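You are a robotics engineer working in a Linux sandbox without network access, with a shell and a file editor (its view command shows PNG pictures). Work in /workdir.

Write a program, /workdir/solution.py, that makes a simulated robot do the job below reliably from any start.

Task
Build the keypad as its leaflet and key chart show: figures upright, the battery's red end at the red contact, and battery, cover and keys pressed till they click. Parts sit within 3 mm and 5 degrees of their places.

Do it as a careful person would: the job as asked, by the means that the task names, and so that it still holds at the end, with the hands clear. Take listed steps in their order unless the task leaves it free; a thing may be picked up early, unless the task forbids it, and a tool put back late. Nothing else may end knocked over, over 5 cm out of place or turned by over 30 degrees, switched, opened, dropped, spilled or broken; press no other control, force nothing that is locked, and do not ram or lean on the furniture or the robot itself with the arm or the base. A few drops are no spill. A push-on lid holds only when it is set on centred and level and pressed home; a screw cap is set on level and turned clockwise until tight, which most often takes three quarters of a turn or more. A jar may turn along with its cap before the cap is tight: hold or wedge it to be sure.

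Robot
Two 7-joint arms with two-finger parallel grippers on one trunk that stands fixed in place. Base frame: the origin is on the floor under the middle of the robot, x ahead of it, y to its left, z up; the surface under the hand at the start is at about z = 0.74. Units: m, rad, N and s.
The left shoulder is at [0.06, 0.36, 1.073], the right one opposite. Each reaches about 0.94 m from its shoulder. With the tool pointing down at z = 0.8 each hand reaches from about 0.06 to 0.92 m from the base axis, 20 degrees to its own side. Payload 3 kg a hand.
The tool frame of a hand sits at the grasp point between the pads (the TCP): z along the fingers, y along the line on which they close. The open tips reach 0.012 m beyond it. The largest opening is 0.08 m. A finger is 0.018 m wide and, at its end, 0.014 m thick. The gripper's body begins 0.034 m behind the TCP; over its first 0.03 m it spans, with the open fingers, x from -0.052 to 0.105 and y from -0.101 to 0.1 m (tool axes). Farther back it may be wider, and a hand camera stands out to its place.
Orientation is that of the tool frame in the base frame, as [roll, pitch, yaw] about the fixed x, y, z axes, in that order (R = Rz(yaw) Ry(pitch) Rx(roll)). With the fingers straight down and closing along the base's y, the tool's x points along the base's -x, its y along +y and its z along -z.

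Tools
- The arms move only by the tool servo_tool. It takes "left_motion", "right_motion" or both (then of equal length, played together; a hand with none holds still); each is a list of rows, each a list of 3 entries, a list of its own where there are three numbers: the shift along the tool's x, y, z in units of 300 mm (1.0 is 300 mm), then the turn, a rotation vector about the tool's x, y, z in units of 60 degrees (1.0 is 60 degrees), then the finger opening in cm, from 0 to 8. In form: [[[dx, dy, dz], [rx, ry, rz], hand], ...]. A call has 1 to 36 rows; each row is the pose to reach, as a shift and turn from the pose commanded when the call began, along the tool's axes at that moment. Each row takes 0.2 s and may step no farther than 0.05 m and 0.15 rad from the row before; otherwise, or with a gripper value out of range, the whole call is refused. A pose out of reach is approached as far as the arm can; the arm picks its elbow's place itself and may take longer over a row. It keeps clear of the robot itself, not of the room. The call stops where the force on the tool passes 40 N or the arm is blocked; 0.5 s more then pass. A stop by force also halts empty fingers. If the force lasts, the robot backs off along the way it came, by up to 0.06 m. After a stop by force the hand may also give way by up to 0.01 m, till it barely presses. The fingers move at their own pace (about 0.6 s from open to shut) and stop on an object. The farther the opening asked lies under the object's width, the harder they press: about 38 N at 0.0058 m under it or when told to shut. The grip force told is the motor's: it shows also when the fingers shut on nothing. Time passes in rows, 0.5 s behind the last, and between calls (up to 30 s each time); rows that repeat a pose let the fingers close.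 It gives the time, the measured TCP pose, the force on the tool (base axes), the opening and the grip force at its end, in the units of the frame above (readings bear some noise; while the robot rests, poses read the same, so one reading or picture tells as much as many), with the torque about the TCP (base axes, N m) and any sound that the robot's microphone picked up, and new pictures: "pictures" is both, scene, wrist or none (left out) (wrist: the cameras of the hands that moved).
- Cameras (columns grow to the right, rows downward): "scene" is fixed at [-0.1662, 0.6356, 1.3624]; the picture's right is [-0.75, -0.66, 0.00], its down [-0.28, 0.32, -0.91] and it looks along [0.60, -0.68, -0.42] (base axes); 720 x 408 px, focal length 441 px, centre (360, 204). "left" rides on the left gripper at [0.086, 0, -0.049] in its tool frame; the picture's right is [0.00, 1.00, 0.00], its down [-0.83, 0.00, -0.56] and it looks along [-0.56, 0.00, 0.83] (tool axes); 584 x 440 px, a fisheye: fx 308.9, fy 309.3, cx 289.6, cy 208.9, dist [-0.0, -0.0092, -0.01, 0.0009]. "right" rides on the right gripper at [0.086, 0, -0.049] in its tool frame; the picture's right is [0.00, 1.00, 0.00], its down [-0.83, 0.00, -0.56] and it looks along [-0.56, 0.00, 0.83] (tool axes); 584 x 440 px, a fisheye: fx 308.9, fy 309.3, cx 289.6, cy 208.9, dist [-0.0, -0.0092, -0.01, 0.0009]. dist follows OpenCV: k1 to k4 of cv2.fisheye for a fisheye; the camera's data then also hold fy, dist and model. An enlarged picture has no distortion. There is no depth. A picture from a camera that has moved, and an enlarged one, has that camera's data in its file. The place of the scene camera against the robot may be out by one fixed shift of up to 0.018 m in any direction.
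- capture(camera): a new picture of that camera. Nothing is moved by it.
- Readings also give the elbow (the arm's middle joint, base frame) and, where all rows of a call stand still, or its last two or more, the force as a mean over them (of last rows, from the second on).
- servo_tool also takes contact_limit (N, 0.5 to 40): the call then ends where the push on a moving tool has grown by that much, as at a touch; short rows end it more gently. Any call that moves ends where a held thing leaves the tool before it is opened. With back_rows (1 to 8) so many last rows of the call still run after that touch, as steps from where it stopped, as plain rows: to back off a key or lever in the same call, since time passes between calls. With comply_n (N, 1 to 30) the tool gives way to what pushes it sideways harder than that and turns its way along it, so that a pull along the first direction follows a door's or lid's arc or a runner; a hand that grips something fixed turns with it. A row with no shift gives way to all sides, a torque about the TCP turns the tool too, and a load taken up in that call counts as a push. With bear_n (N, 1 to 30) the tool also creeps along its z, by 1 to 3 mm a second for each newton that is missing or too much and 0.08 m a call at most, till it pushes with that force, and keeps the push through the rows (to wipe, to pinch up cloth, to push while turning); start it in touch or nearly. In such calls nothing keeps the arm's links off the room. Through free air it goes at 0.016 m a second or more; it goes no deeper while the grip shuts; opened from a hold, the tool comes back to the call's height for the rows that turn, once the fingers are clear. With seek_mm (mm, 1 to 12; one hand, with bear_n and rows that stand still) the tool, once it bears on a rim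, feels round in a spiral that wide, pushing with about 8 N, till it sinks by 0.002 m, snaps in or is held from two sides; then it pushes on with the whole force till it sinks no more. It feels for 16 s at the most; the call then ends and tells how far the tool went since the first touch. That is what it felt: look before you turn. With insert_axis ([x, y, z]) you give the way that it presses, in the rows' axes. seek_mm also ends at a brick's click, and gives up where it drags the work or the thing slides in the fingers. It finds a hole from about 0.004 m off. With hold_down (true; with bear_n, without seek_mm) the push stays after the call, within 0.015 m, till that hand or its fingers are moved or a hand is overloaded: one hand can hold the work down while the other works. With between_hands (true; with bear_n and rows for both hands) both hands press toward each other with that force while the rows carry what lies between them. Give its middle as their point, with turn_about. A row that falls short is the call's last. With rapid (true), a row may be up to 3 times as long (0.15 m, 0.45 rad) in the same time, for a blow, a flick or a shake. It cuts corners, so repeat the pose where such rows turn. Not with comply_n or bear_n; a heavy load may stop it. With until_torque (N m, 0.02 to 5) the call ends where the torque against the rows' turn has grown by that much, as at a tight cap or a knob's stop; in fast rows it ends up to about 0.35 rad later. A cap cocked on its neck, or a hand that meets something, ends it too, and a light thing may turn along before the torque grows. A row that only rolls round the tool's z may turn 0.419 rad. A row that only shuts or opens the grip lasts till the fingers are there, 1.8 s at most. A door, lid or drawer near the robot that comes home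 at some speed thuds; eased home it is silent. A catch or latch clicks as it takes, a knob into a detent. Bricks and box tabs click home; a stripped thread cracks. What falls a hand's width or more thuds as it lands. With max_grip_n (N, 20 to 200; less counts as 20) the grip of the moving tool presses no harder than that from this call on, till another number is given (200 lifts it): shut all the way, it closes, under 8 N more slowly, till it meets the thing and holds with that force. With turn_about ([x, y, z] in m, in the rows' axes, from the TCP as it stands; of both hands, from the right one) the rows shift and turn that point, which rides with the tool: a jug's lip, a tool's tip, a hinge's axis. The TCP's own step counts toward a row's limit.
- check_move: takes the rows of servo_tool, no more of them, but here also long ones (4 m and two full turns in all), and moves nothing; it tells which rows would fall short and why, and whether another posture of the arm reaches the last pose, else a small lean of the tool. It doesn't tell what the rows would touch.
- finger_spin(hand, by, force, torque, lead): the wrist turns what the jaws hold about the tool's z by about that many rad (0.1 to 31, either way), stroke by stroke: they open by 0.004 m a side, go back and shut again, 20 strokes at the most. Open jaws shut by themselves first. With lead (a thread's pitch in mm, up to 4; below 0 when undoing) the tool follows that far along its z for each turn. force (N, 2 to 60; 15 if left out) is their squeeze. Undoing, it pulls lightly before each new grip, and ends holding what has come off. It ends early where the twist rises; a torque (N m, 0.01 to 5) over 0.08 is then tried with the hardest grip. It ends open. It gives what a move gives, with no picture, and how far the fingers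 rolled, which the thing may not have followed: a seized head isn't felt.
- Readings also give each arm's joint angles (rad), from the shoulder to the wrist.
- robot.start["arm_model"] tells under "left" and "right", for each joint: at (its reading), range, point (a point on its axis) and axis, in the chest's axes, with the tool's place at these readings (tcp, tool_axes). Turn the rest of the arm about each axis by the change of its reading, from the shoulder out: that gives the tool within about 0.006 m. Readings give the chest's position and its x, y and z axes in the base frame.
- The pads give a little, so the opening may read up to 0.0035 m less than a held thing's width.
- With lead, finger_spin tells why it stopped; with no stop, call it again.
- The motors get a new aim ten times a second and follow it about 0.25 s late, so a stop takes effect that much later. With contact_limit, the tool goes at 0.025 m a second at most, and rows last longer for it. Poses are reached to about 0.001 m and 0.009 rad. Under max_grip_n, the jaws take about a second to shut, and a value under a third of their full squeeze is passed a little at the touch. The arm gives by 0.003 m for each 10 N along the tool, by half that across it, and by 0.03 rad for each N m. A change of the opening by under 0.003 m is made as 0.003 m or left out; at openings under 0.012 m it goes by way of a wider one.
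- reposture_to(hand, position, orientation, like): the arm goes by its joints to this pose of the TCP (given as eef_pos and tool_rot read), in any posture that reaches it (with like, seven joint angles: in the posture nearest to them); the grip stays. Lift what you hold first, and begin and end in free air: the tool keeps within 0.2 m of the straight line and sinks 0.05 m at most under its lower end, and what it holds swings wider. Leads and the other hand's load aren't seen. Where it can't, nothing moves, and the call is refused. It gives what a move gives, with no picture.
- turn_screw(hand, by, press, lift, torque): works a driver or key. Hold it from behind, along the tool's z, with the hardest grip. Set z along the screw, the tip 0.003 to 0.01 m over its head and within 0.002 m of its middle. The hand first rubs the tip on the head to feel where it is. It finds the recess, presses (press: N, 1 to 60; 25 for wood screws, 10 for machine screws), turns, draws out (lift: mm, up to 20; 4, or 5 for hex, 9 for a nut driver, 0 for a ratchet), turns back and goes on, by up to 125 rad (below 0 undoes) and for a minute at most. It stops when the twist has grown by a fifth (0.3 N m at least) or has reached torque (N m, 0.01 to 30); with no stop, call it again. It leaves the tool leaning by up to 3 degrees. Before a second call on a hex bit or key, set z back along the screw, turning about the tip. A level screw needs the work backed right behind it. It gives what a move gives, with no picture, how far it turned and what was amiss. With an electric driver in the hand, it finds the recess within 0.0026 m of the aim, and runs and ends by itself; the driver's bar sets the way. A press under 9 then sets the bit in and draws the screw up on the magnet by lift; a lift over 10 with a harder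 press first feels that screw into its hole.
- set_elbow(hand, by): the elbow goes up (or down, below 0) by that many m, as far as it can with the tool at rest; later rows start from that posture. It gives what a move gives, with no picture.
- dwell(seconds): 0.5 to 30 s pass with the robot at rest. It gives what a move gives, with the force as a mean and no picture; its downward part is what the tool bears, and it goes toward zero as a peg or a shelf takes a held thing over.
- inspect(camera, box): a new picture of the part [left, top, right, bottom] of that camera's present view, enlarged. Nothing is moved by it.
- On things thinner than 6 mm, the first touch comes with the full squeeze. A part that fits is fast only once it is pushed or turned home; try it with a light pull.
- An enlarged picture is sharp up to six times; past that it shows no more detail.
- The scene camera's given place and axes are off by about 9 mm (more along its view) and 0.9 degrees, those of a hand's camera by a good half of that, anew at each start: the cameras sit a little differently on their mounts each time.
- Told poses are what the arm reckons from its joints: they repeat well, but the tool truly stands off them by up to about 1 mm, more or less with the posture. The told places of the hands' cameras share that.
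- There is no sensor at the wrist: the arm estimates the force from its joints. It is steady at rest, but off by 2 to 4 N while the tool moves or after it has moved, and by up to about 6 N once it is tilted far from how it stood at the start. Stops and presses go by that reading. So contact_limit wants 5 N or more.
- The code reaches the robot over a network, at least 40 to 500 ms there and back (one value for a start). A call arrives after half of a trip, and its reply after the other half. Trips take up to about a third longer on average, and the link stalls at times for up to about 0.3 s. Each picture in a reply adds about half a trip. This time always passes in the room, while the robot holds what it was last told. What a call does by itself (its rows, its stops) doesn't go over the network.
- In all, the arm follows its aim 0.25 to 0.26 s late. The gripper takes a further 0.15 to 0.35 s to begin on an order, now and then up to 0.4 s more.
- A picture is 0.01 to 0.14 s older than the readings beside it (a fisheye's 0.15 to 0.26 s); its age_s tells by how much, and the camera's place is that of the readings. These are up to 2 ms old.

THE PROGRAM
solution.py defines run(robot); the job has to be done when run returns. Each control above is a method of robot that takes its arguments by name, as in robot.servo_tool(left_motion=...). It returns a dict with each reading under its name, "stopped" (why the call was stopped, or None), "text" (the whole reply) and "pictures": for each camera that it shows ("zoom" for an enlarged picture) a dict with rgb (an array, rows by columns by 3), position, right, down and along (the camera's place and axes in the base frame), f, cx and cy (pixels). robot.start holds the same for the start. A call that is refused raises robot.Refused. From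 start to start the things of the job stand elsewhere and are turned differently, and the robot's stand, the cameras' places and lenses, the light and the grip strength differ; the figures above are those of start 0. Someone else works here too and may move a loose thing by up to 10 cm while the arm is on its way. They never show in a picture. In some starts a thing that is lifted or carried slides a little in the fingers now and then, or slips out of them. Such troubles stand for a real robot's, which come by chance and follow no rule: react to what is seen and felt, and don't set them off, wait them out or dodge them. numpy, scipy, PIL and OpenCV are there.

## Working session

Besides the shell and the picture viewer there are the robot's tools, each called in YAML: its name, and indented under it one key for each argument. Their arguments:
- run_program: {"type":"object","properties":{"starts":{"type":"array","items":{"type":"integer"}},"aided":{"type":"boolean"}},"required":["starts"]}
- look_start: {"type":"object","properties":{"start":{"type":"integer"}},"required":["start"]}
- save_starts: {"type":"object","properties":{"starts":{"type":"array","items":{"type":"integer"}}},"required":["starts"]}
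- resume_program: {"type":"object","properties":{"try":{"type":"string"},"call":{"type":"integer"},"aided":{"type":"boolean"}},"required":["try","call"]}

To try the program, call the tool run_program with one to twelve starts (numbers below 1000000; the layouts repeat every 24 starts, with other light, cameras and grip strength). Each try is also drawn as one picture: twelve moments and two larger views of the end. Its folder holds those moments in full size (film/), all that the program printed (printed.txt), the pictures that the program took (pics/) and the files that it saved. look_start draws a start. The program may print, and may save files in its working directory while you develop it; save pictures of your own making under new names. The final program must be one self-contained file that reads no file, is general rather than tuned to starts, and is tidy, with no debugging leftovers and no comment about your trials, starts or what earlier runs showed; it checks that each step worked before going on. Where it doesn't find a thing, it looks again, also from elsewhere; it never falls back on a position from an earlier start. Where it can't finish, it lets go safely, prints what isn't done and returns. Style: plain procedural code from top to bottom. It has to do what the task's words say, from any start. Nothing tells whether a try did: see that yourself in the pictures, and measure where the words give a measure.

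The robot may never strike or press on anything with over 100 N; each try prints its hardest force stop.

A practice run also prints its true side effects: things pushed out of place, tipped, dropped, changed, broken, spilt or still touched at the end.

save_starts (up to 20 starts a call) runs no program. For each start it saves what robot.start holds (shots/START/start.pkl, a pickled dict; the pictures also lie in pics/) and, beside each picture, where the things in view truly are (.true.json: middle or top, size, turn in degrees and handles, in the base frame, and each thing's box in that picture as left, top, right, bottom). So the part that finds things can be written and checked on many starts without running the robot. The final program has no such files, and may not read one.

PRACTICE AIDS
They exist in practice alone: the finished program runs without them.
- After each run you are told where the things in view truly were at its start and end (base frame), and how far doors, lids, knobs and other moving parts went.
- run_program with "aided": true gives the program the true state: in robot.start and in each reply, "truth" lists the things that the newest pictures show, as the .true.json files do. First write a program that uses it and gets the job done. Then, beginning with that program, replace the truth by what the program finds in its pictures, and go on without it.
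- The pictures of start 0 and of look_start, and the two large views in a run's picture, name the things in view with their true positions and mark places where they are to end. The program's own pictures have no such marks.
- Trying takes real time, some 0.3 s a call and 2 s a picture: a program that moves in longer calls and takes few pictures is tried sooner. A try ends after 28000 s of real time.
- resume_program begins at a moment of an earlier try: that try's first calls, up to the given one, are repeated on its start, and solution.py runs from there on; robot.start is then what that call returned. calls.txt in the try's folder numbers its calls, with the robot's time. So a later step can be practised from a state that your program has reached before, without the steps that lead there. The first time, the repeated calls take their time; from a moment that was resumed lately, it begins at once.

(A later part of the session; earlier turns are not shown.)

```bash
cd /workdir; cut -c1-200 runs/029_start10/log.txt | sed -n '/pick (7/,$p' | grep -v "locate_big\|look_again\|clicked\|Looking\|press\|place (" | sed 's/the force on the tool changed by as much as w/F/; s/, width.*//' | cut -c1-165 | head -110
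```

```text
[ 179    338s]  pick (7, {hand: left, grip: <[ 1.2 -0.  16.4] [-178.   -0.   26.]>
[ 191    361s]  put_down (left, <[682.6 -62.  774.1] [ -0. 163.   0.]>, 27.00)
[ 197    374s]   = examine_key ([683.8 -62.4 756.6]) (7, <[684.  -62.9 756.9] [   1.   -0. -180.]>) sc [1.0, 1.0] v51 err [0.  0.1 0.9] [-0.1 -0.4  0. ] tilt 0
[ 197    374s] pick (7, {hand: left, grip: <[-0.1  0.  14.3] [  0. 180.   0.]>
[ 212    400s]  = watch (left, left, <[ 0.4 -0.3 13.7] [ -0. 180.   1.]>) 0.30 [ 0.01  0.22 25.09  0.84  0.3  -0.41]sc [0.8, 0.84] v53err [-0.2  0.3 -0.1] [ 0.9  0.3
[ 219    406s]  = watch (left, left, <[ 0.4 -0.3 13.7] [ -0. 180.   1.]>) 0.32 [ 0.25 -0.04 12.88 -0.41 -2.48  0.25]sc [0.88, 0.85] v54err [0.  0.1 0.1] [-0.2 -2.5  
[ 223    410s] = look_at_seat (7, left) None [-0.32 -0.08  1.26 -0.09 -0.39  0.39]sc [0.82, 0.91] v55err [-0.6  0.2  0.4] [ 0.2 -0.4  0.5] tilt 0
[ 225    416s]    * servo_tool 9 (left hand): F ['heard: snap'] {'left': ([763.9, 81.9, 817.4], 0.0)}
[ 226    416s] pick (8, {hand: left, grip: <[ 0.   0.1 14.3] [127. 127.  -1.]>
[ 240    438s]  = watch (left, left, <[-0.3  0.  15.2] [127. 127.  -1.]>) 0.52 [-0.43  0.29 25.49  0.84  0.28 -0.  ]sc [0.81, 0.79] v57err [-0.5  0.7  0.5] [0.7 0.2 
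[ 248    445s]  = watch (left, left, <[-0.3  0.  15.2] [127. 127.  -1.]>) 0.47 [ 0.36 -0.17 13.23 -0.38  0.25  0.35]sc [0.76, 0.75] v58err [0.2 0.2 0.2] [-0.4  0.3  
[ 252    449s] = look_at_seat (8, left) None [-0.12 -0.12  1.07 -0.   -0.07 -0.79]sc [0.77, 0.88] v59err [-0.2  0.4 -0.5] [-0.1 -0.1  0.3] tilt 0
[ 254    454s]    * servo_tool 9 (left hand): F ['heard: snap'] {'left': ([764.4, 55.6, 817.3], 0.0)}
[ 255    455s] pick (9, {hand: left, grip: <[-0.  -0.1 14.3] [-127. -127.   -1.]>
[ 267    476s]  = watch (left, left, <[-0.2  0.5 14. ] [-127. -127.   -1.]>) 0.33 [-0.3   0.03 25.18  0.9  -0.    0.1 ]sc [0.8, 0.74] v61err [-0.2  0.4  0.2] [0.7 0.
[ 275    484s]  = watch (left, left, <[-0.2  0.5 14. ] [-127. -127.   -1.]>) 0.95 [ 0.83  0.29 12.97 -0.19  0.06  0.33]sc [0.73, 0.75] v62err [-0.4  0.7 -0.1] [-0.4 
[ 279    487s]  = watch (left, left, <[-0.2  0.5 14. ] [-127. -127.   -1.]>) 0.67 [-0.16  0.61 12.73 -0.15  0.14 -0.21]sc [0.78, 0.77] v63err [-0.2  1.   0.7] [-0.3 
[ 283    490s]  = watch (left, left, <[-0.2  0.5 14. ] [-127. -127.   -1.]>) 0.60 [-0.53 -0.06 13.15  0.09  0.35  0.37]sc [0.76, 0.76] v64err [-0.5 -0.   0. ] [-0.  
[ 288    495s]  !! 9 is not to be seen on its seat sc [0.74, 0.38, 0.4] v65
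[ 290    501s] take_stock (9)
[ 316    559s]  = examine_key ([764.   28.  802.7]) (9, <[764.7  27.9 799.2] [-0. -0. -4.]>) sc [0.99, 0.99, 0.99, 0.79] v77 err [ 0.7 -0.1  0.2] [-0.  -0.3  0.4] ti
[ 316    559s] set_aside (9)
[ 316    559s]  pick (9, {hand: right, grip: <[-0.  -1.3 18.3] [-118.  118.   17.]>
[ 325    579s]  put_down (right, <[602.6 -30.  776. ] [ -0. 163.   0.]>, 22.40)
[ 331    591s]   = examine_key ([603.4 -30.1 756.6]) (9, <[603.6 -30.3 757.2] [  0.  -0. -90.]>) sc [1.0, 1.0] v79 err [-0.4 -0.3  1.2] [-0.  -0.4 -0.2] tilt 0
[ 331    591s] pick (9, {hand: left, grip: <[-0.   0.1 14.3] [127. 127.  -0.]>
[ 346    620s]  = watch (left, left, <[-0.4  0.3 14.6] [127. 127.  -1.]>) 1.24 [-0.28 -1.18 26.29 -0.61 -0.38 -0.14]sc [0.71, 0.73] v81err [-0.3  0.   0.2] [-0.7 -0.
[ 353    627s]  = watch (left, left, <[-0.4  0.3 14.6] [127. 127.  -1.]>) 0.46 [ 0.25 -0.24 12.39 -0.08 -0.05  0.46]sc [0.73, 0.76] v82err [ 0.4 -0.1 -0.5] [-0.3 -0.
[ 357    631s] = look_at_seat (9, left) None [ 0.07  0.09  1.25  0.09 -0.22 -3.96]sc [0.75, 0.68, 0.68] v83err [ 0.3 -0.   0.7] [-0.1 -0.3  2.1] tilt 0
[ 359    636s]    * servo_tool 9 (left hand): F ['heard: snap'] {'left': ([764.7, 27.9, 817.4], 0.0)}
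[ 360    637s] pick (4, {hand: left, grip: <[ 0.   0.1 14.3] [127. 127.  -0.]>
[ 370    652s]  = watch (left, left, <[-0.3  0.6 13.8] [127. 127.  -0.]>) 0.67 [-0.61 -0.17 23.15  0.43 -0.1  -0.19]sc [0.85, 0.78] v85err [ 0.3 -0.  -0.1] [ 0.3 -0.
[ 378    660s]  = watch (left, left, <[-0.3  0.6 13.8] [127. 127.  -0.]>) 0.46 [-0.46  0.02 12.95 -0.08 -0.31 -0.01]sc [0.92, 0.71] v86err [-0.3  0.1  0.6] [-0.1 -0.
[ 382    663s] = look_at_seat (4, left) None [ 0.2   0.38  1.51  0.17 -0.4  -4.56]sc [0.78, 0.59, 0.6] v87err [0.3 1.2 0.1] [ 0.  -0.5  2.5] tilt 0
[ 384    668s]    * servo_tool 9 (left hand): F ['heard: snap'] {'left': ([733.9, 83.0, 817.3], 0.0)}
[ 385    669s] pick (5, {hand: left, grip: <[ 0.  -0.  14.3] [180.  -0.  -0.]>
[ 398    688s]  = watch (left, left, <[ 0.2 -0.4 14.7] [-180.    0.    0.]>) 0.67 [-0.09  0.66 25.65 -0.36 -1.38 -0.02]sc [0.85, 0.75] v89err [0.1 0.5 0.4] [-0.1 -1.
[ 404    694s]  = watch (left, left, <[ 0.2 -0.4 14.7] [-180.    0.    0.]>) 0.88 [-0.14 -0.83 13.61  0.23 -0.29  0.16]sc [0.84, 0.7] v90err [0.2 0.3 0.5] [ 0.3 -0.1
[ 408    696s]  = watch (left, left, <[ 0.2 -0.4 14.7] [-180.    0.    0.]>) 0.82 [ 0.5   0.49 13.22 -0.65  0.09 -0.48]sc [0.72, 0.69] v91err [ 0.7  0.4 -0. ] [-0.6 
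[ 412    700s]  = watch (left, left, <[ 0.2 -0.4 14.7] [-180.    0.    0.]>) 0.45 [ 0.41  0.03 12.5   0.2  -0.21  0.2 ]sc [0.77, 0.69] v92err [0.7 0.2 0. ] [0.3 0.  
[ 416    703s]  !! 5 is not to be seen on its seat sc [0.7, 0.32, 0.32] v93
[ 419    712s] take_stock (5)
[ 447    780s]  = examine_key ([734.   56.  802.4]) (5, <[733.5  55.  799.2] [ 0. -0. -3.]>) sc [0.99, 0.99, 0.99, 0.84] v105 err [ 0.5 -0.   0.2] [ 0.1 -0.2  0.2] t
[ 447    780s] set_aside (5)
[ 447    780s]  pick (5, {hand: left, grip: <[-2.4 -0.  18.2] [-172.   -0.  -53.]>
[ 457    827s]     * servo_tool 1 (left hand): the held thing left the tool; the commanded pose is now the measured one [] {'left': ([731.5, 56.5, 822.0], 0.0)}
[ 458    828s]   !! the fingers did not shut on 5 sc [] v106
[ 462    837s] take_stock (5)
[ 490    902s]  = examine_key ([734.   54.  802.3]) (5, <[733.8  54.3 799.3] [ 0. -0.  0.]>) sc [0.99, 1.0, 1.0, 0.79] v118 err [ 0.8 -0.7  0.3] [ 0.2 -0.4  0.4] til
[ 490    902s] set_aside (5)
[ 490    902s]  pick (5, {hand: left, grip: <[-2.   0.  19.1] [-174.   -0.  -45.]>
[ 502    951s]     * servo_tool  ['heard: snap'] {'left': ([731.9, 51.4, 820.1], 0.0)}
[ 503    953s]   !! the fingers did not shut on 5 sc [] v119
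[ 507    962s] take_stock (5)
[ 534   1023s]  = examine_key ([734.   54.  802.3]) (5, <[734.1  54.5 798. ] [ 0. -0.  2.]>) sc [0.98, 0.99, 0.99, 0.82] v131 err [0.1 0.5 0. ] [ 0.3 -0.5 -0.1] tilt
[ 534   1023s] pick (6, {hand: right, grip: <[ 0.  -0.  14.3] [-127.  127.    0.]>
[ 549   1058s]  = watch (right, right, <[ 0.7 -0.2 14.6] [-127.  127.   -1.]>) 1.24 [ 1.02  0.43 24.93 -2.32 -0.68  0.56]sc [0.78, 0.74] v133err [-0.1 -0.5  0.5] [-2
[ 557   1065s]  = watch (right, right, <[ 0.7 -0.2 14.6] [-127.  127.   -1.]>) 0.29 [ 0.29  0.01 13.23  0.32  0.27  0.01]sc [0.73, 0.76] v134err [ 0.3 -0.2  0.8] [ 0
[ 561   1068s] = look_at_seat (6, right) None [ 0.16 -0.23  1.64  0.25 -0.38  5.06]sc [0.7, 0.82] v135err [-0.1 -1.6  0.8] [ 0.4 -0.4 -2. ] tilt 0
[ 563   1074s]    * servo_tool 10 (right hand): the force on the tool changed by as much as ['heard: snap'] {'right': ([734.4, 26.9, 818.3], 0.0)}
[ 564   1074s] pick (1, {hand: left, grip: <[ 0.  -1.2 16.4] [-118. -118.  -17.]>
[ 580   1105s]  = watch (left, left, <[-0.2 -0.8 15.4] [-119. -119.  -17.]>) 1.59 [ 0.76 -1.37 25.06  1.14 -0.74 -0.08]sc [0.9, 0.73] v137err [0.1 0.3 0.2] [ 1.  -0.
[ 586   1110s]  = watch (left, left, <[-0.2 -0.8 15.4] [-119. -119.  -17.]>) 0.33 [-0.02 -0.31 13.81  0.43  0.36  0.13]sc [0.88, 0.73] v138err [ 0.2  0.5 -0.2] [0.4 
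[ 590   1114s] = look_at_seat (1, left) None [-0.24  0.18  1.41  0.19  0.3   5.68]sc [0.7, 0.82] v139err [ 0.3 -0.1 -0.2] [-0.   0.4 -1.1] tilt 0
[ 592   1119s]    * servo_tool 9 (left hand): F ['heard: snap'] {'left': ([702.5, 82.3, 817.4], 0.0)}
[ 593   1120s] pick (2, {hand: left, grip: <[ 0.1 -0.  14.3] [   0. -180.    0.]>
[ 606   1139s]  = watch (left, left, <[ 0.8  0.2 14.6] [   0. -180.   -0.]>) 0.68 [ 0.56  0.29 25.03 -0.09  1.51  0.24]sc [0.91, 0.68] v141err [-0.4 -0.2  1. ] [0.1 
[ 614   1146s]  = watch (left, left, <[ 0.8  0.2 14.6] [   0. -180.   -0.]>) 0.65 [-0.39 -0.43 12.11 -0.14  0.84 -0.35]sc [0.92, 0.69] v142err [-0.4  0.3  0.1] [ 0.1
[ 618   1149s]  = watch (left, left, <[ 0.8  0.2 14.6] [   0. -180.   -0.]>) 0.49 [-0.43  0.02 12.95 -0.3  -2.43  0.3 ]sc [0.86, 0.67] v143err [-0.3  0.2 -0.2] [-0. 
[ 622   1153s]  !! 2 is not to be seen on its seat sc [0.62, 0.63, 0.48, 0.48] v144
[ 624   1159s] take_stock (2)
[ 653   1226s]  = examine_key ([704.   54.  802.7]) (2, <[703.   54.4 799.1] [ 0. -0.  1.]>) sc [0.98, 0.99, 0.99, 0.86] v156 err [ 0.  -0.6  0.1] [ 0.1 -0.2 -0.4] t
[ 655   1238s]    * servo_tool 8 (right hand): the force on the tool changed by as much as  ['heard: snap'] {'right': ([703.5, 54.1, 818.2], 0.0)}
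[ 656   1239s] pick (3, {hand: right, grip: <[ 0.   0.1 14.3] [ 127. -127.    0.]>
[ 668   1263s]  = watch (right, right, <[-0.1  0.8 14.4] [-127.  127.   -0.]>) 0.79 [ 0.29  0.65 25.93 -1.02 -0.55 -0.32]sc [0.91, 0.67] v158err [ 0.2 -0.3  1.7] [-0
[ 674   1268s]  = watch (right, right, <[-0.1  0.8 14.4] [-127.  127.   -0.]>) 0.20 [-0.09  0.17 13.32  0.5  -0.3  -0.06]sc [0.87, 0.66] v159err [ 0.7 -1.   0.8] [ 0
[ 678   1272s]  !! 3 is not to be seen on its seat sc [0.67, 0.23, 0.24] v160
[ 680   1278s] take_stock (3)
[ 708   1341s]  = examine_key ([702.   26.  802.8]) (3, <[702.7  27.5 799.3] [ 0. -0.  0.]>) sc [0.99, 1.0, 1.0, 0.85] v172 err [ 0.7 -0.5  0.3] [ 0.3 -0.3  0.1] til
[ 708   1341s] set_aside (3)
[ 708   1341s]  pick (3, {hand: left, grip: <[-0.  -2.5 19.2] [-107. -107.  -35.]>
[ 721   1386s]     * servo_tool  ['heard: snap'] {'left': ([700.4, 24.9, 820.3], 0.0)}
[ 722   1387s]   !! the fingers did not shut on 3 sc [] v173
```

```bash
cd /workdir && cat dev/mk.sh && wc -l src/p*.py && cat dev/hookbase.py dev/hooklog.py && ls runs
```

```text
#!/bin/bash
cd /workdir; cat src/p*.py dev/hookbase.py dev/hooklog.py > solution.py; echo "MAXT = ${1:-2}" >> solution.py; python3 -c "import ast;ast.parse(open('solution.py').read())" && echo ok
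  249 src/p1_shapes.py
  272 src/p2_arm.py
  259 src/p3_eye.py
  306 src/p4_survey.py
  150 src/p5_plan.py
  276 src/p6_work.py
 1512 total


# ======== dev hook
import pickle, time
np.set_printoptions(precision=2, suppress=True, linewidth=200)
VIEWS = []
_zoom = zoom
def zoom(hand, points):
    v = _zoom(hand, points)
    v['n'] = len(VIEWS); v['fits'] = []
    VIEWS.append({**{k: x for k, x in v.items() if k != 'rgb'}, 'blurred': {}, 'jpg': cv2.imencode('.png', v['rgb'])[1], 'where': dict(lying()), 'built': list(built)})
    return v
def dump(name='views.pkl', **more):
    pickle.dump(dict(views=[{k: (x if k != 'blurred' else {}) for k, x in v.items() if k != 'colours'} for v in VIEWS], mount=mount, where=where, tint=tint, **more), open(name, 'wb'))
TN = {'circuit board':'board','battery cell':'battery','keypad cover':'cover','keypad case':'case'}
TN.update({w+' key cap':k for w,k in zip('zero one two three four five six seven eight nine clear total'.split(),'0123456789C=')})
def truth_pose(t):
    n = TN[t['name']]; c = 1000 * np.array(t['centre'])
    if n in ('board', 'cover', 'case'): c[2] = 1000 * t['foot_top_z'][0]
    return shift(*c) @ turn(z=np.radians(t['yaw'] + 90))

import sys, traceback
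T0 = time.time(); SPENT = {}; NCALL = [0]; TRUTH = {}; DEPTH = [0]
def log(*a): print(f"[{NCALL[0]:4d} {link['readings'].get('time_s', 0):6.0f}s]" + ' ' * DEPTH[0], *a)
_call = call
LAST = [0]; SW = []; COUNT = {}
def swivel(hand):
    W = reaching(hand, tool(hand))[0]; E = 1000 * np.array(link['readings'][hand + '_elbow']) - link['chest'] - (60, 360 * SIDE[hand], 0)
    side = unit(np.cross((0, 0, 1), W)); up = unit(np.cross(W, side))
    return np.degrees(np.arctan2(E @ side, E @ up))
def call(control, **k):
    t = time.time(); r = _call(control, **k); NCALL[0] += 1; COUNT[control] = COUNT.get(control, 0) + 1; SPENT[control] = SPENT.get(control, 0) + time.time() - t
    for t in r.get('truth') or []:
        if t['name'] in TN: TRUTH[TN[t['name']]] = (t, NCALL[0])
    heard = [l for l in r['text'].splitlines() if l.startswith('heard')]
    dt = r.get('time_s', 0) - LAST[0]; LAST[0] = r.get('time_s', LAST[0])
    if 'left_elbow' in r:
        for h in HANDS:
            if h + '_motion' in k or k.get('hand') == h:
                sw = swivel(h); q = r[h + '_joint angles']; SW.append(abs(sw))
                if abs(sw) > 55 or abs(q[6] + 0.785) > 2.82 or control == 'set_elbow' and abs(sw) > 30 or dt > 16 and 0: log('  ~', control, h, 'swivel', round(sw), np.array(q), tool(h)[:3, 3].round(), 'dt', round(dt))
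    for l in r['text'].splitlines():
        if 'short' in l and not r.get('stopped'): log('  ~', l[:200])
    if r.get('stopped') or heard: log('  *', control, (r.get('stopped') or '')[15:75 if 'changed by' in (r.get('stopped') or '') else 220], heard, {h: (tool(h)[:3, 3].round(1).tolist(), round(opening(h), 1)) for h in HANDS if h + '_motion' in k})
    return r
def terr(name, pose):
    if name not in TRUTH or NCALL[0] - TRUTH[name][1] > 1: return ''
    t = TRUTH[name][0]; P = truth_pose(t); o = offset(P, pose)
    return f"err {o[:3].round(1)} {np.degrees(o[3:]).round(1)} tilt {t['tilt']}"
def short(x):
    if isinstance(x, np.ndarray): return f"<{x[:3, 3].round(1)} {np.degrees(turn_of(x)).round(0)}>" if x.shape == (4, 4) else str(x.round(1)) if x.size < 7 else 'arr'
    if isinstance(x, dict): return f"view{x['n']}" if 'rgb' in x else str({k: short(v) for k, v in x.items() if k != 'approach'}).replace("'", '')
    if isinstance(x, (list, tuple)): return '(' + ', '.join(short(v) for v in x[:4]) + ')'
    if isinstance(x, (float, np.floating)): return f'{x:.2f}'
    return str(x)
def traced(fname, after=None, before=True):
    f = globals()[fname]
    def g(*a, **k):
        if before: log(fname, short(a))
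        DEPTH[0] += 1
        try: r = f(*a, **k)
        finally: DEPTH[0] -= 1
        if after: log('=', fname, '' if before else short(a), short(r), after(r, *a))
        return r
    globals()[fname] = g
SC = [0]
_best_fit = best_fit
def best_fit(views, *a, **k):
    r = _best_fit(views, *a, **k); SC.append(round(float(r[1]), 2)); views[0]['fits'].append((a[3], r[0], r[1])); return r
def scores():
    s = SC[1:]; del SC[1:]; return f'sc {s} v{len(VIEWS) - 1}'
for n in ('take_stock', 'pick', 'put_down', 'set_aside', 'place', 'press', 'calibrate'): traced(n)
traced('examine_key', lambda r, *a: scores() + ' ' + (terr(r[0], r[1]) if r[0] else ''), False)
traced('examine_battery', lambda r, *a: scores() + ' ' + (terr('battery', r) if r is not None else ''), False)
traced('locate_big', lambda r, n: short(where[n]) + scores() + terr(n, where[n]), False)
traced('look_again', lambda r, h, n: short(where[n]) + scores() + terr(n, where[n]), False)
traced('watch', lambda r, e, h, t: str(offset(seat(held[h][0]), lying()[held[h][0]]) * [1, 1, 1, 57.3, 57.3, 57.3]) + scores() + terr(held[h][0], lying()[held[h][0]]), False)
traced('look_at_seat', lambda r, n, h: 'clicked' if n in clicked and n not in BIG else str(offset(seat(n), where[n]) * [1, 1, 1, 57.3, 57.3, 57.3]) + scores() + terr(n, where[n]), False)
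_watch = watch
GRIP0 = {}
_place = place
def place(hand, width):
    GRIP0[hand] = held[hand][1]; return _place(hand, width)
def watch(e, h, tk):
    n = held[h][0]
    try: return _watch(e, h, tk)
    finally:
        if n in TRUTH and NCALL[0] - TRUTH[n][1] <= 1:
            t = TRUTH[n][0]; a = (inv(tool(h)) @ truth_pose(t))[:3, 3] - inv(GRIP0[h])[:3, 3]
            VIEWS[-1].update(truth=t, grip0=GRIP0[h], holder=h, holder_tool=tool(h))
            if norm(a) > 2.5 or t['tilt'] > 3 and n != 'battery': log('   SLID', n, a, 'tilt', t['tilt'], 'open', round(opening(h), 1), 'seen', inv(held[h][1])[:3, 3] - inv(GRIP0[h])[:3, 3])
_persist = persist
class Stop(BaseException): pass
TROUBLES = [0]
_Tinit = Trouble.__init__
def _init(self, *a):
    _Tinit(self, *a); TROUBLES[0] += 1; log('!!', *a, scores())
Trouble.__init__ = _init
_free = free_hands
def free_hands():
    if TROUBLES[0] > MAXT: raise Stop()
    _free()
_run = run
def run(robot):
    import io, contextlib
    buf = io.StringIO()
    try:
        with contextlib.redirect_stdout(buf): _run(robot)
    except Stop: print('stopped by hook')
    except Exception: print(traceback.format_exc()[-1500:])
    finally:
        open('log.txt', 'w').write(buf.getvalue()); dump(bench=bench, built=built)
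        print('\n'.join(l[:170] for l in buf.getvalue().splitlines() if '!!' in l or 'SLID' in l or not l.startswith('[') and not l.startswith('Looking'))[-1200:])
        print('built', len(built), 'real', round(time.time() - T0), 'views', len(VIEWS), {k[:5]: (COUNT[k], round(v)) for k, v in SPENT.items()}, 'swivel', round(max(SW or [0])), 'cpu', round(time.process_time()))
_crowding = crowding
def crowding(hand, poses):
    r = _crowding(hand, poses)
    if r and len(poses) > 1: log('  ~ crowded way', hand, r, len(poses))
    return r
002_start1
004_start0
005_start0
006_start0
007_start0
008_start0
009_start0
010_start0
011_start0
012_start0
013_start0
014_start0
015_start0
015_start1
015_start20
016_start1
016_start15
016_start20
016_start21
016_start4
016_start9
017_start0
018_start23
019_start17
020_start0
021_start0
022_start1
022_start17
022_start2
022_start20
022_start3
022_start4
022_start5
022_start6
023_start20
024_start17
024_start2
024_start20
025_start2
025_start20
025_start4
026_start1
026_start15
026_start2
027_start1
027_start13
027_start15
028_start1
028_start13
028_start15
029_start10
```

```bash
cd /workdir && cat src/p1*.py src/p2*.py
```

```text
"""Builds the keypad in the leaflet's order: board, battery, cover, then the keys row by row.

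Lengths are in mm and angles in rad. A pose is a 4 x 4 matrix, a box is (x0, x1, y0, y1, z0, z1).
A part's own frame has x toward the display, y to the left and z up, as it sits in the keypad.
Parts are found by their colours in wide pictures and measured by fitting their edges in close ones.
"""
from itertools import islice, product

import cv2
import numpy as np
from scipy import ndimage
from scipy.spatial import KDTree
from scipy.spatial.transform import Rotation

inv, norm, PI = np.linalg.inv, np.linalg.norm, np.pi


# ------------------------------------------------------------------------------------- geometry

def shift(x=0, y=0, z=0):
    pose = np.eye(4)
    pose[:3, 3] = x, y, z
    return pose


def turn(x=0, y=0, z=0):
    """The pose that turns by this rotation vector."""
    pose = np.eye(4)
    pose[:3, :3] = cv2.Rodrigues(np.array([x, y, z], float))[0]
    return pose


def turn_of(pose):
    return Rotation.from_matrix(pose[:3, :3]).as_rotvec()


def carry(pose, points):
    return np.asarray(points, float) @ pose[:3, :3].T + pose[:3, 3]


def unit(vectors):
    return vectors / (norm(vectors, axis=-1, keepdims=True) + 1e-12)


def wrap(angle):
    return (angle + PI) % (2 * PI) - PI


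def nudged(pose, step):
    """The pose shifted by step[:3] and turned about its own origin by step[3:], in base axes."""
    moved = turn(*step[3:]) @ pose
    moved[:3, 3] = pose[:3, 3] + step[:3]
    return moved


def offset(pose, other):
    """The step that takes a pose to another."""
    return np.r_[other[:3, 3] - pose[:3, 3], turn_of(other @ inv(pose))]


def near(pose, other, distance, angle):
    step = offset(pose, other)
    return norm(step[:3]) < distance and norm(step[3:]) < angle


def corners(box, margin=0):
    return np.array(list(product(*np.reshape(box, (3, 2)) + (-margin, margin))), float)


def skin(boxes, spacing):
    """Points all over the faces of the boxes."""
    points = []
    for box in boxes:
        low, high = np.reshape(box, (3, 2)).T
        grid = np.array(list(product(*[np.linspace(a, b, int((b - a) / spacing) + 2) for a, b in zip(low, high)])))
        points.append(grid[((grid == low) | (grid == high)).any(axis=1)])
    return np.vstack(points)


def mirrored(boxes):
    """The boxes and their mirror images in y."""
    return [twin for x0, x1, y0, y1, z0, z1 in boxes for twin in ((x0, x1, y0, y1, z0, z1), (x0, x1, -y1, -y0, z0, z1))]


# ---------------------------------------------------------------------------------------- shapes
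# An edge point is a row: place, direction, the normals of its two faces, the radius of its
# rounding, and whether it also shows where both faces are in view (else only as an outline).

def box_edges(box, radius, spacing, foot=False, crease=False):
    core = np.reshape(box, (3, 2)) + (radius, -radius)
    axes, rows = np.eye(3), []
    for a, i, j in product(range(3), (0, 1), (0, 1)):
        b, c = (a + 1) % 3, (a + 2) % 3
        first, second = axes[b] * (2 * i - 1), axes[c] * (2 * j - 1)
        length = core[a, 1] - core[a, 0]
        count = int(length / spacing + 0.6) if foot or (first + second)[2] >= 0 else 0
        for k in range(count):
            place = axes[a] * (core[a, 0] + length * (0.1 + 0.8 * (k + 0.5) / count))
            place += axes[b] * core[b, i] + axes[c] * core[c, j]
            rows.append(np.r_[place, axes[a], first, second, radius, crease])
    return rows


def painted_line(start, end, normal, count):
    start, end = np.array(start, float), np.array(end, float)
    return [np.r_[start + s * (end - start), unit(end - start), normal, normal, 0, 1]
            for s in np.linspace(0.1, 0.9, count)]


def painted_ring(x, y, z, radius, count):
    return [np.r_[x + radius * np.cos(a), y + radius * np.sin(a), z, -np.sin(a), np.cos(a), 0, 0, 0, 1, 0, 0, 1, 0, 1]
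            for a in np.arange(count) * 2 * PI / count]


def shape(boxes, edges, inset, handles=()):
    """A part's boxes and edges. A handle is a box to grip, the axes to close along, the depths of grip and a cost."""
    boxes = np.array(boxes, float)
    bounds = np.c_[boxes[:, ::2].min(axis=0), boxes[:, 1::2].max(axis=0)].ravel()
    return dict(boxes=boxes, cores=boxes + inset * np.array([1, -1] * 3), bounds=bounds, edges=np.array(edges),
                skin=skin(boxes, 6), handles=handles)


def case_shape():
    walls = mirrored([(-86, 86, 48, 52, 0, 36)]) + [(-86, -82, -52, 52, 0, 36), (82, 86, -52, 52, 0, 36)]
    edges = box_edges((-86, 86, -52, 52, 0, 36), 1.7, 8, foot=True)
    for wall in walls:
        inward = -unit(corners(wall).mean(axis=0) * (1, 1, 0))
        edges += [row for row in box_edges(wall, 1.7, 9) if (row[6:9] + row[9:12]) @ (inward + (0, 0, 1)) > 1.9]
    for side, z in ((-1, 15), (1, 27.2)):
        edges += painted_line((-86, -45, z), (-86, 45, z), (-1, 0, 0), 8)
        edges += painted_line((-86, 44.9 * side, 15), (-86, 44.9 * side, 27.2), (-1, 0, 0), 4)
        edges += painted_ring(-62, 34 * side, 10.7, 6, 6) + painted_ring(64, 37 * side, 10.7, 6, 6)
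    return shape([(-86, 86, -52, 52, 0, 11)] + walls, edges, 0.9)


def board_shape():
    plate, display, chip = (-75, 75, -44, 44, 0, 1.6), (46.7, 66.9, -26.9, 26.9, 0, 23), (-35, -25, -12, 12, 0, 4.5)
    contacts = mirrored([(3.1, 18.9, 25.6, 30, 0, 15.6)])
    clips = mirrored([(0.8, 3.6, 16.2, 22, 0, 13.1), (18.5, 21.3, 16.2, 22, 0, 13.1)])
    edges = box_edges(plate, 0.3, 8, foot=True) + box_edges(display, 0.4, 6, crease=True) + box_edges(chip, 0.3, 7)
    for box in contacts + clips:
        edges += box_edges(box, 0.45, 4.5)
    for k in range(9):
        edges += painted_ring(-46.8, 26.5 - 6.02 * k, 1.6, 1.76, 4)
    for x, y in ((-63.2, 34), (-63.2, -34), (62.8, -37)):
        edges += painted_ring(x, y, 1.6, 2.9, 6)
    handles = [(display, 'y', (13, 9), 0), (display, 'x', (13, 9), 0.3), ((3.1, 18.9, -30, 30, 0, 15.6), 'y', (6, 4.5), 0.8)]
    return shape([plate, display, chip] + contacts + clips, edges, 0.3, handles)


def battery_shape():
    """The red end points along -y."""
    edges = box_edges((-6.9, 6.9, -28.5, 30, -6.9, 6.9), 6.9, 3, foot=True)
    for angle in np.arange(16) * PI / 8:
        out, along = np.array([np.cos(angle), 0, np.sin(angle)]), np.array([-np.sin(angle), 0, np.cos(angle)])
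        edges.append(np.r_[6.9 * out + (0, -9, 0), along, out, out, 0, 1])
        edges.append(np.r_[6.1 * out + (0, -22.7, 0), along, out, 0, -1, 0, 0.8, 0])
        edges.append(np.r_[6.1 * out + (0, 24.2, 0), along, out, 0, 1, 0, 0.8, 0])
    body = (-7, 7, -25, 25, -7, 7)
    handles = [((-7, 7, y - 1, y + 1, -7, 7), 'x', (11.5, 10), abs(y) / 10) for y in (0, 5, -5, 14, -14)]
    return shape([body], edges, 2.3, handles + [(body, 'y', (11.5, 10), 0.5)])


def cover_shape():
    plate, window = (-85.6, 85.6, -51.8, 51.8, 6.1, 9), (46.1, 70.1, -28.9, 28.9, 8, 21.6)
    stems = [(x - 4.14, x + 4.14, y - 4.14, y + 4.14, 8, 20) for x, y in product(ROWS, COLUMNS)]
    edges = box_edges(plate, 1.3, 9, foot=True) + box_edges(window, 0.9, 9)
    for stem in stems:
        edges += box_edges(stem, 1.3, 3)
    handles = [((x - 4, x + 4, -31.1, 31.1, 8, 20), 'y', (8,), abs(x) / 80) for x in ROWS]
    handles += [((x - 35.1, x + 4.1, y - 4, y + 4, 8, 20), 'x', (8,), 0.3 + abs(x - 15) / 80 + abs(y) / 30)
                for x, y in product(ROWS[:3], COLUMNS)]
    handles += [(window, 'xy', (10.5,), 0.8)]
    return shape([plate, window, (-81, 81, -47, 47, 0, 8)] + stems, edges, 0.65, handles)


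def key_shape():
    box = (-9, 9, -10, 10, -7.37, 7.37)
    return shape([box], box_edges(box, 0.3, 2.2, foot=True, crease=True), 0.3, [(box, 'xyz', (5.5, 4.5, 9, 12, 3.5), 0)])


ROWS, COLUMNS = (24, -7, -38, -69), (27, 0, -27)
KEYS = tuple('7894561230C=')
PARTS = ('board', 'battery', 'cover') + KEYS
BIG = ('case', 'board', 'cover')
SHAPES = dict(case=case_shape(), board=board_shape(), battery=battery_shape(), cover=cover_shape(), key=key_shape())
KEY_SURFACE = skin(SHAPES['key']['boxes'], 0.7)

# The edges by which a carried part is measured. The cover's dark rim is lost against the open case, so its stems serve.
MARKS = {name: form['edges'] for name, form in SHAPES.items()}
MARKS['cover'] = MARKS['cover'][(MARKS['cover'][:, 2] > 17.5) & (MARKS['cover'][:, 0] < 40)]

# What each part sits on, and its pose there when it is home.
SEATS = dict(board=('case', shift(1.2, 0, 11)), battery=('board', shift(11, 0, 10)), cover=('case', shift(0, 0, 30)))
SEATS.update({key: ('cover', shift(x, y, 18.4)) for key, (x, y) in zip(KEYS, product(ROWS, COLUMNS))})

# The keys' figures, each as 24 rows of 16 dots that lie 0.65 mm apart.
FIGURES = {
    '7': '0000000000001ff81ff800380030007000e000e001c001c0038003800380070007000700000000000000000000000000',
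    '8': '00000000000007e00ff01c781c381c381c700fe007e01e701c383c381c381c381ff00fe0000000000000000000000000',
    '9': '00000000000007e00ff01e701c381c381c381c381e780ff807b8003800381e700ff007e00000000000003ffc3ffc0000',
    '4': '00000000000000f001f001f003f0077006700e701c70187038703ffc3ffc007000700070000000000000000000000000',
    '5': '0000000000001ff01ff01c001c001c001cc01ff01ff81c380038003808381c381ff00fe0018000000000000000000000',
    '6': '00000000000003e00ff00e701c301c001c001ff01ff01c381c381c381c381e380ff007e00000000000003ffc3ffc0000',
    '1': '00000000000001c007c00fc00dc001c001c001c001c001c001c001c001c001c01ffc1ffc000000000000000000000000',
    '2': '00000000000007e00ff01e781c380038007800f001e003c007800f001e001c001ff81ff8000000000000000000000000',
    '3': '00000000000007e00ff01e781c380038007003e003e001f0003800381c381e780ff007e0000000000000000000000000',
    '0': '00000000000007e00ff00e701c381c381c381c381c381c381c381c381c380e700ff007e0000000000000000000000000',
    'C': '00000000000003e00ff81ffc3c1e380c700070007000700070007800380e3c1e1ffc0ff8008000000000000000000000',
    '=': '00000000000000000000000000003ff83ff800000000000000003ff83ff8000000000000000000000000000000000000',
}

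# The hand in the tool frame. A finger's y counts from its pad's face.
DOWN = np.diag([-1.0, 1, -1, 1])
TIP = 12.4
FINGER = [(-9, 9, 0, 14.4, -4.4, TIP), (-10.5, 10.5, 2, 19, -9, -4.4), (-10.5, 10.5, 5, 23, -15, -9),
          (-10.5, 10.5, 8, 26, -34, -15)]
PALM = [(-17, 17, -103, 103, -48, -34), (-23, 23, -103, 103, -64, -48), (-33, 33, -103, 103, -110, -64),
        (-52, -23, -16, 16, -85, -45), (23, 112, -15, 15, -85, -57), (73, 93, -15, 15, -57, -44)]
WRIST = [(-55, 55, -55, 55, -260, -110)]
FINGER_SKIN, WRIST_SKIN, FOREARM_SKIN = skin(FINGER, 3.5), skin(WRIST, 25), skin([(-40, 400, -85, 85, -70, 70)], 25)
PALM_SKIN = np.vstack([skin(PALM, 9), skin(PALM[::3], 3), WRIST_SKIN])


def kind(name):
    return name if name in SHAPES else 'key'


def bottom(name, pose):
    return carry(pose, SHAPES[kind(name)]['skin'])[:, 2].min()


def hand_boxes(opening):
    return np.array(mirrored(np.add(FINGER, np.array([0, 0, 1, 1, 0, 0]) * opening / 2)) + PALM + WRIST)


def hand_skin(opening):
    finger = FINGER_SKIN + (0, opening / 2, 0)
    return np.vstack([finger, finger * (1, -1, 1), PALM_SKIN])


def finger_shape(opening):
    """The lines on the fingers that their own camera sees."""
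    edges = []
    for side in (1, -1):
        for y0, z0, y1, z1, count in ((9.35, -5, 9.35, 8.5, 8), (14.3, -5, 14.3, 7.5, 6), (2, 9.6, 12, 9.6, 10)):
            start, end = (9, side * (opening / 2 + y0), z0), (9, side * (opening / 2 + y1), z1)
            edges += painted_line(start, end, (1, 0, 0), count)
    return shape([(-1, 1, -1, 1, -40, -38)], edges, 0)


# ------------------------------------------------------------------------------ what is known now

HANDS = ('left', 'right')
SIDE = dict(left=1, right=-1)
OTHER = dict(left='right', right='left')
MAP = (300, -750, 1000, 1500)   # the plan of the bench: its corner (x, y) and its size
TALLEST = 55                    # no loose thing stands higher over the mat, so only lower moves need to feel their way

link = {}       # the robot, its newest readings and the state of the work
jaws = {}       # the opening that each hand was told
mount = {}      # each hand camera's pose in its tool frame
tint = {}       # the mat's colour as each hand camera shows it
bench = {}      # the mat's height and outline, and what stands on and around it
where = {}      # the pose of every part that lies somewhere
held = {}       # for a hand that carries a part: its name and the tool's pose in its frame
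built = []      # the parts that are home
clicked = set()  # the parts that were heard to click


class Trouble(Exception):
    """A step did not go as planned."""


def call(control, **arguments):
    try:
        reply = getattr(link['robot'], control)(**arguments)
    except link['robot'].Refused as refusal:
        raise Trouble(f'{control} was refused: {refusal}') from refusal
    if any(line.startswith('heard') and ('snap' in line or 'click' in line) for line in reply['text'].splitlines()):
        clicked.add(link['fitting'])
    if 'left_eef_pos' in reply:
        link['readings'] = reply
    return reply


def tool(hand):
    pose = shift(*1000 * np.array(link['readings'][hand + '_eef_pos']))
    pose[:3, :3] = Rotation.from_euler('xyz', link['readings'][hand + '_tool_rot']).as_matrix()
    return pose


def opening(hand):
    return 1000 * link['readings'][hand + '_opening']


def lying():
    """The poses of all parts, those in a hand included."""
    return {**where, **{name: tool(hand) @ inv(grip) for hand, (name, grip) in held.items()}}


def seat(name):
    base, pose = SEATS[name]
    return where[base] @ pose


def on_seat(name, height):
    """Whether a part lies square over its seat, no higher than this."""
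    points = corners(SHAPES[kind(name)]['bounds']) * (1, 1, 0)
    off = carry(where[name], points) - carry(seat(name), points)
    return norm(off[:, :2], axis=1).max() < 2.5 and off[:, 2].max() < height


def fallen(name, pose):
    """The pose in which a part comes to rest on the mat when it is let go like this, and the angle that it tips by."""
    axis = abs(pose[2, :3]).argmax() if kind(name) == 'key' else 2
    up = pose[:3, axis] * (np.sign(pose[2, axis]) if kind(name) == 'key' else 1)
    angle = np.arccos(np.clip(up[2], -1, 1))
    pose = nudged(pose, np.r_[0, 0, 0, angle * unit(np.cross(up, (0, 0, 1)))])
    return shift(z=bench['level'] - bottom(name, pose)) @ pose, angle


def note_pose(name, pose):
    """Keeps a part's new pose; what is built moves with the case and the cover."""
    if name in built and name in where and name != 'board':
        step = pose @ inv(where[name])
        where.update({member: step @ where[member] for member in built})
    where[name] = pose


# ----------------------------------------------------------------------------------- moving a hand

def reaching(hand, pose):
    """The way from the shoulder to the wrist, and the arm's stretch."""
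    wrist = pose[:3, 3] - 207 * pose[:3, 2] - link['chest'] - (60, 360 * SIDE[hand], 0)
    along = wrist @ pose[:3, 2]
    return wrist, np.hypot(along, norm(wrist - along * pose[:3, 2]) - 88)


def yaw_of(hand, pose):
    """The tool's yaw, counted within the wrist's range, and how far that is from mid-range."""
    wrist = reaching(hand, pose)[0]
    middle = np.arctan2(wrist[1], wrist[0]) - SIDE[hand] * PI / 4
    twist = wrap(np.arctan2(-pose[1, 0] - pose[0, 1], pose[1, 1] - pose[0, 0]) - middle)
    return middle + twist, twist


def strain(hand, pose):
    """The cost of holding a pose with the elbow up; infinite where the arm cannot."""
    wrist, stretch = reaching(hand, pose)
    if stretch > 716:
        return np.inf
    pitch = np.arctan2(-wrist[2], norm(wrist[:2]) - 88) + np.arccos((stretch + 47500 / stretch) / 786) + 0.21
    ahead = unit(wrist[:2])
    sideways = ahead[0] * pose[1, 2] - ahead[1] * pose[0, 2]
    bend = np.arctan2(-pose[2, 2], ahead @ pose[:2, 2]) - pitch
    twist = abs(yaw_of(hand, pose)[1]) + 0.5 * abs(sideways)
    if twist > 2.8:
        return np.inf
    return max(0, stretch - 695) / 40 + max(0, twist - 2.2) + max(0, 0.4 - bend) * (1 + 4 * abs(sideways))


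def sweep(hand, poses, step):
    """Poses along straight lines through the given ones, the wrist turning within its range."""
    path = []
    for start, end in zip(poses, poses[1:]):
        ends = []
        for pose in (start, end):
            yaw = yaw_of(hand, pose)[0]
            ends.append(np.r_[pose[:3, 3], turn_of(turn(z=-yaw) @ pose @ DOWN), yaw])
        change = ends[1] - ends[0]
        count = int(max(norm(change[:3]) / step, (norm(change[3:6]) + abs(change[6])) / 0.13)) + 1
        for k in range(1, count + 1):
            now = ends[0] + change * k / count
            path.append(shift(*now[:3]) @ turn(z=now[6]) @ turn(*now[3:6]) @ DOWN)
    return path


def move(hand, *poses, step=42, rest=0, **options):
    """Moves through the poses. Tells whether the hand got there."""
    path = sweep(hand, [tool(hand), *poses], step)
    path += path[-1:] * rest
    for first in range(0, len(path), 22):
        steps = [inv(tool(hand)) @ pose for pose in path[first:first + 22]]
        rows = [[(s[:3, 3] / 300).tolist(), (turn_of(s) * 3 / PI).tolist(), float(jaws[hand]) / 10] for s in steps]
        stopped = call('servo_tool', **{hand + '_motion': rows}, **options)['stopped']
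        if hand in held and (opening(hand) < 9 or 'left the tool' in (stopped or '')):
            raise Trouble(f'{held.pop(hand)[0]} slipped out of the {hand} hand')
        if stopped or not near(tool(hand), path[first + len(rows) - 1], 6, 0.03):
            return False
    return True


def feel(hand, pose, force=10, step=5):
    """A slow move that ends at a touch. Tells whether the hand got there untouched."""
    return move(hand, pose, step=step, contact_limit=force)


def settle(hand, pose):
    """Makes up for what a move has left over."""
    for _ in range(3):
        if not near(tool(hand), pose, 0.4, 0.008):
            move(hand, pose, step=8, rest=1)


def set_jaws(hand, width):
    jaws[hand] = width
    call('servo_tool', **{hand + '_motion': [[[0, 0, 0], [0, 0, 0], float(width) / 10]]}, max_grip_n=30)


def cells(points):
    """The rows and columns of points in the plan of the bench."""
    index = np.clip(np.rint(points[..., :2] - MAP[:2]).astype(int), 0, np.array(MAP[2:]) - 1)
    return index[..., 0], index[..., 1]


def disc(radius):
    return cv2.getStructuringElement(cv2.MORPH_ELLIPSE, (2 * int(radius) + 1,) * 2)


def relief(margin, parts, low=np.inf):
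    """The heights of the bench with these parts, widened by the margin. Beside the mat it may be as deep as low."""
    heights = np.full(MAP[2:], min(bench['level'], low), np.float32)
    things = [bench['mat'], *bench['rests'], *[(pose, SHAPES[name]['boxes']) for name, pose in parts.items() if name in SHAPES]]
    outlines = [carry(pose, corners(box)) for pose, boxes in things for box in boxes]
    for points in sorted(outlines, key=lambda points: points[:, 2].max()):
        cv2.fillConvexPoly(heights, cv2.convexHull(np.int32(np.c_[cells(points)[::-1]])), points[:, 2].max())
    for points in [carry(pose, KEY_SURFACE) for name, pose in parts.items() if name not in SHAPES]:
        np.maximum.at(heights, cells(points), np.float32(points[:, 2]))
    return cv2.dilate(np.maximum(heights, bench['clutter']), disc(margin))


def airspace(hand, margin):
    """The heights above which this hand may move fast."""
    others = {name: pose for name, pose in lying().items() if hand not in held or name != held[hand][0]}
    return np.maximum(relief(margin, others), bench['level'] + TALLEST)


def headroom(pose, points, heights):
    """How far the points could sink from this pose before they touch."""
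    points = carry(pose, points)
    return (points[:, 2] - heights[cells(points)]).min()


def bulk(hand):
    """Points all over the hand and its load, in the tool frame."""
    if hand not in held:
        return np.vstack([hand_skin(opening(hand)), hand_skin(jaws[hand])])
    name, grip = held[hand]
    return np.vstack([hand_skin(opening(hand)), carry(inv(grip), SHAPES[kind(name)]['skin'])])


def arm_points(hand, pose):
    """Points all over the hand, its load and its forearm, with the tool in this pose and the elbow up."""
    wrist, way = carry(pose, (0, 0, -207)), reaching(hand, pose)[0]
    to_elbow = (0, 0, np.sqrt(max(0, 327 ** 2 - (0.42 * norm(way)) ** 2))) - 0.58 * way
    forearm = shift(*wrist) @ turn(z=np.arctan2(to_elbow[1], to_elbow[0])) @ turn(y=-np.arcsin(unit(to_elbow)[2]))
    return np.vstack([carry(pose, bulk(hand)[::7]), carry(pose, WRIST_SKIN), carry(forearm, FOREARM_SKIN)])


def crowding(hand, poses):
    """In how many of these poses the arm comes close to the other one."""
    other = KDTree(arm_points(OTHER[hand], tool(OTHER[hand])))
    return sum(other.query(arm_points(hand, pose), distance_upper_bound=40)[0].min() < np.inf for pose in poses)


def hover(hand, pose):
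    """The pose raised into free air."""
    return shift(z=max(0, 10 - headroom(pose, bulk(hand), airspace(hand, 9)))) @ pose


def lift(hand):
    """Raises the hand straight up into free air."""
    for _ in range(4):
        goal = hover(hand, tool(hand))
        if near(tool(hand), goal, 4, 1):
            return
        move(hand, goal, step=12)
    raise Trouble(f'the {hand} hand could not rise')


def at_height(pose, z):
    return shift(z=max(0, z - pose[2, 3])) @ pose


def raise_elbow(hand):
    """Sets the elbow upright again, since it drifts sideways as the wrist turns to and fro."""
    across = unit(np.cross((0, 0, 1), reaching(hand, tool(hand))[0]))
    if abs((1000 * np.array(link['readings'][hand + '_elbow']) - carry(tool(hand), (0, 0, -207))) @ across) > 80:
        call('set_elbow', hand=hand, by=0.3)


def travel(hand, goal, slack=6):
    """Goes to a pose by the lowest clear way: straight, or up, across and down, if need be by way of the bench's front."""
    lift(hand)
    start, points, heights = tool(hand), bulk(hand), airspace(hand, 9)
    ways = []
    for detour, rise in product((False, True), (0, 10, 20, 40, 60, 90, 130, 180, 250)):
        level = min(start[2, 3], goal[2, 3]) + rise
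        way = [at_height(start, level), at_height(goal, level)]
        if detour:
            way[1:1] = [nudged(end, np.r_[600 - end[0, 3], 150 * SIDE[hand] - end[1, 3], 0, 0, 0, 0]) for end in way]
        path = sweep(hand, way, 12)
        room = min(headroom(pose, points, heights) for pose in way[:1] + path)
        if room > 0 and max(reaching(hand, pose)[1] for pose in path) < 720:
            ways.append((crowding(hand, sweep(hand, [start, *way, goal], 25)), -min(room, 5), way))
            if ways[-1][:2] == (0, -5):
                break
    if not ways:
        raise Trouble(f'no clear way for the {hand} hand')
    move(hand, *min(ways, key=lambda option: option[:2])[2], goal, step=28 if hand in held else 42, rest=2)
    arrived = near(tool(hand), goal, slack, slack / 200)
    raise_elbow(hand)
    if not arrived:
        raise Trouble(f'the {hand} hand did not get where it was sent')


def park(hand):
    home = shift(430, 440 * SIDE[hand], 1060) @ DOWN
    if not near(tool(hand), home, 30, 4):
        travel(hand, home, 30)
```

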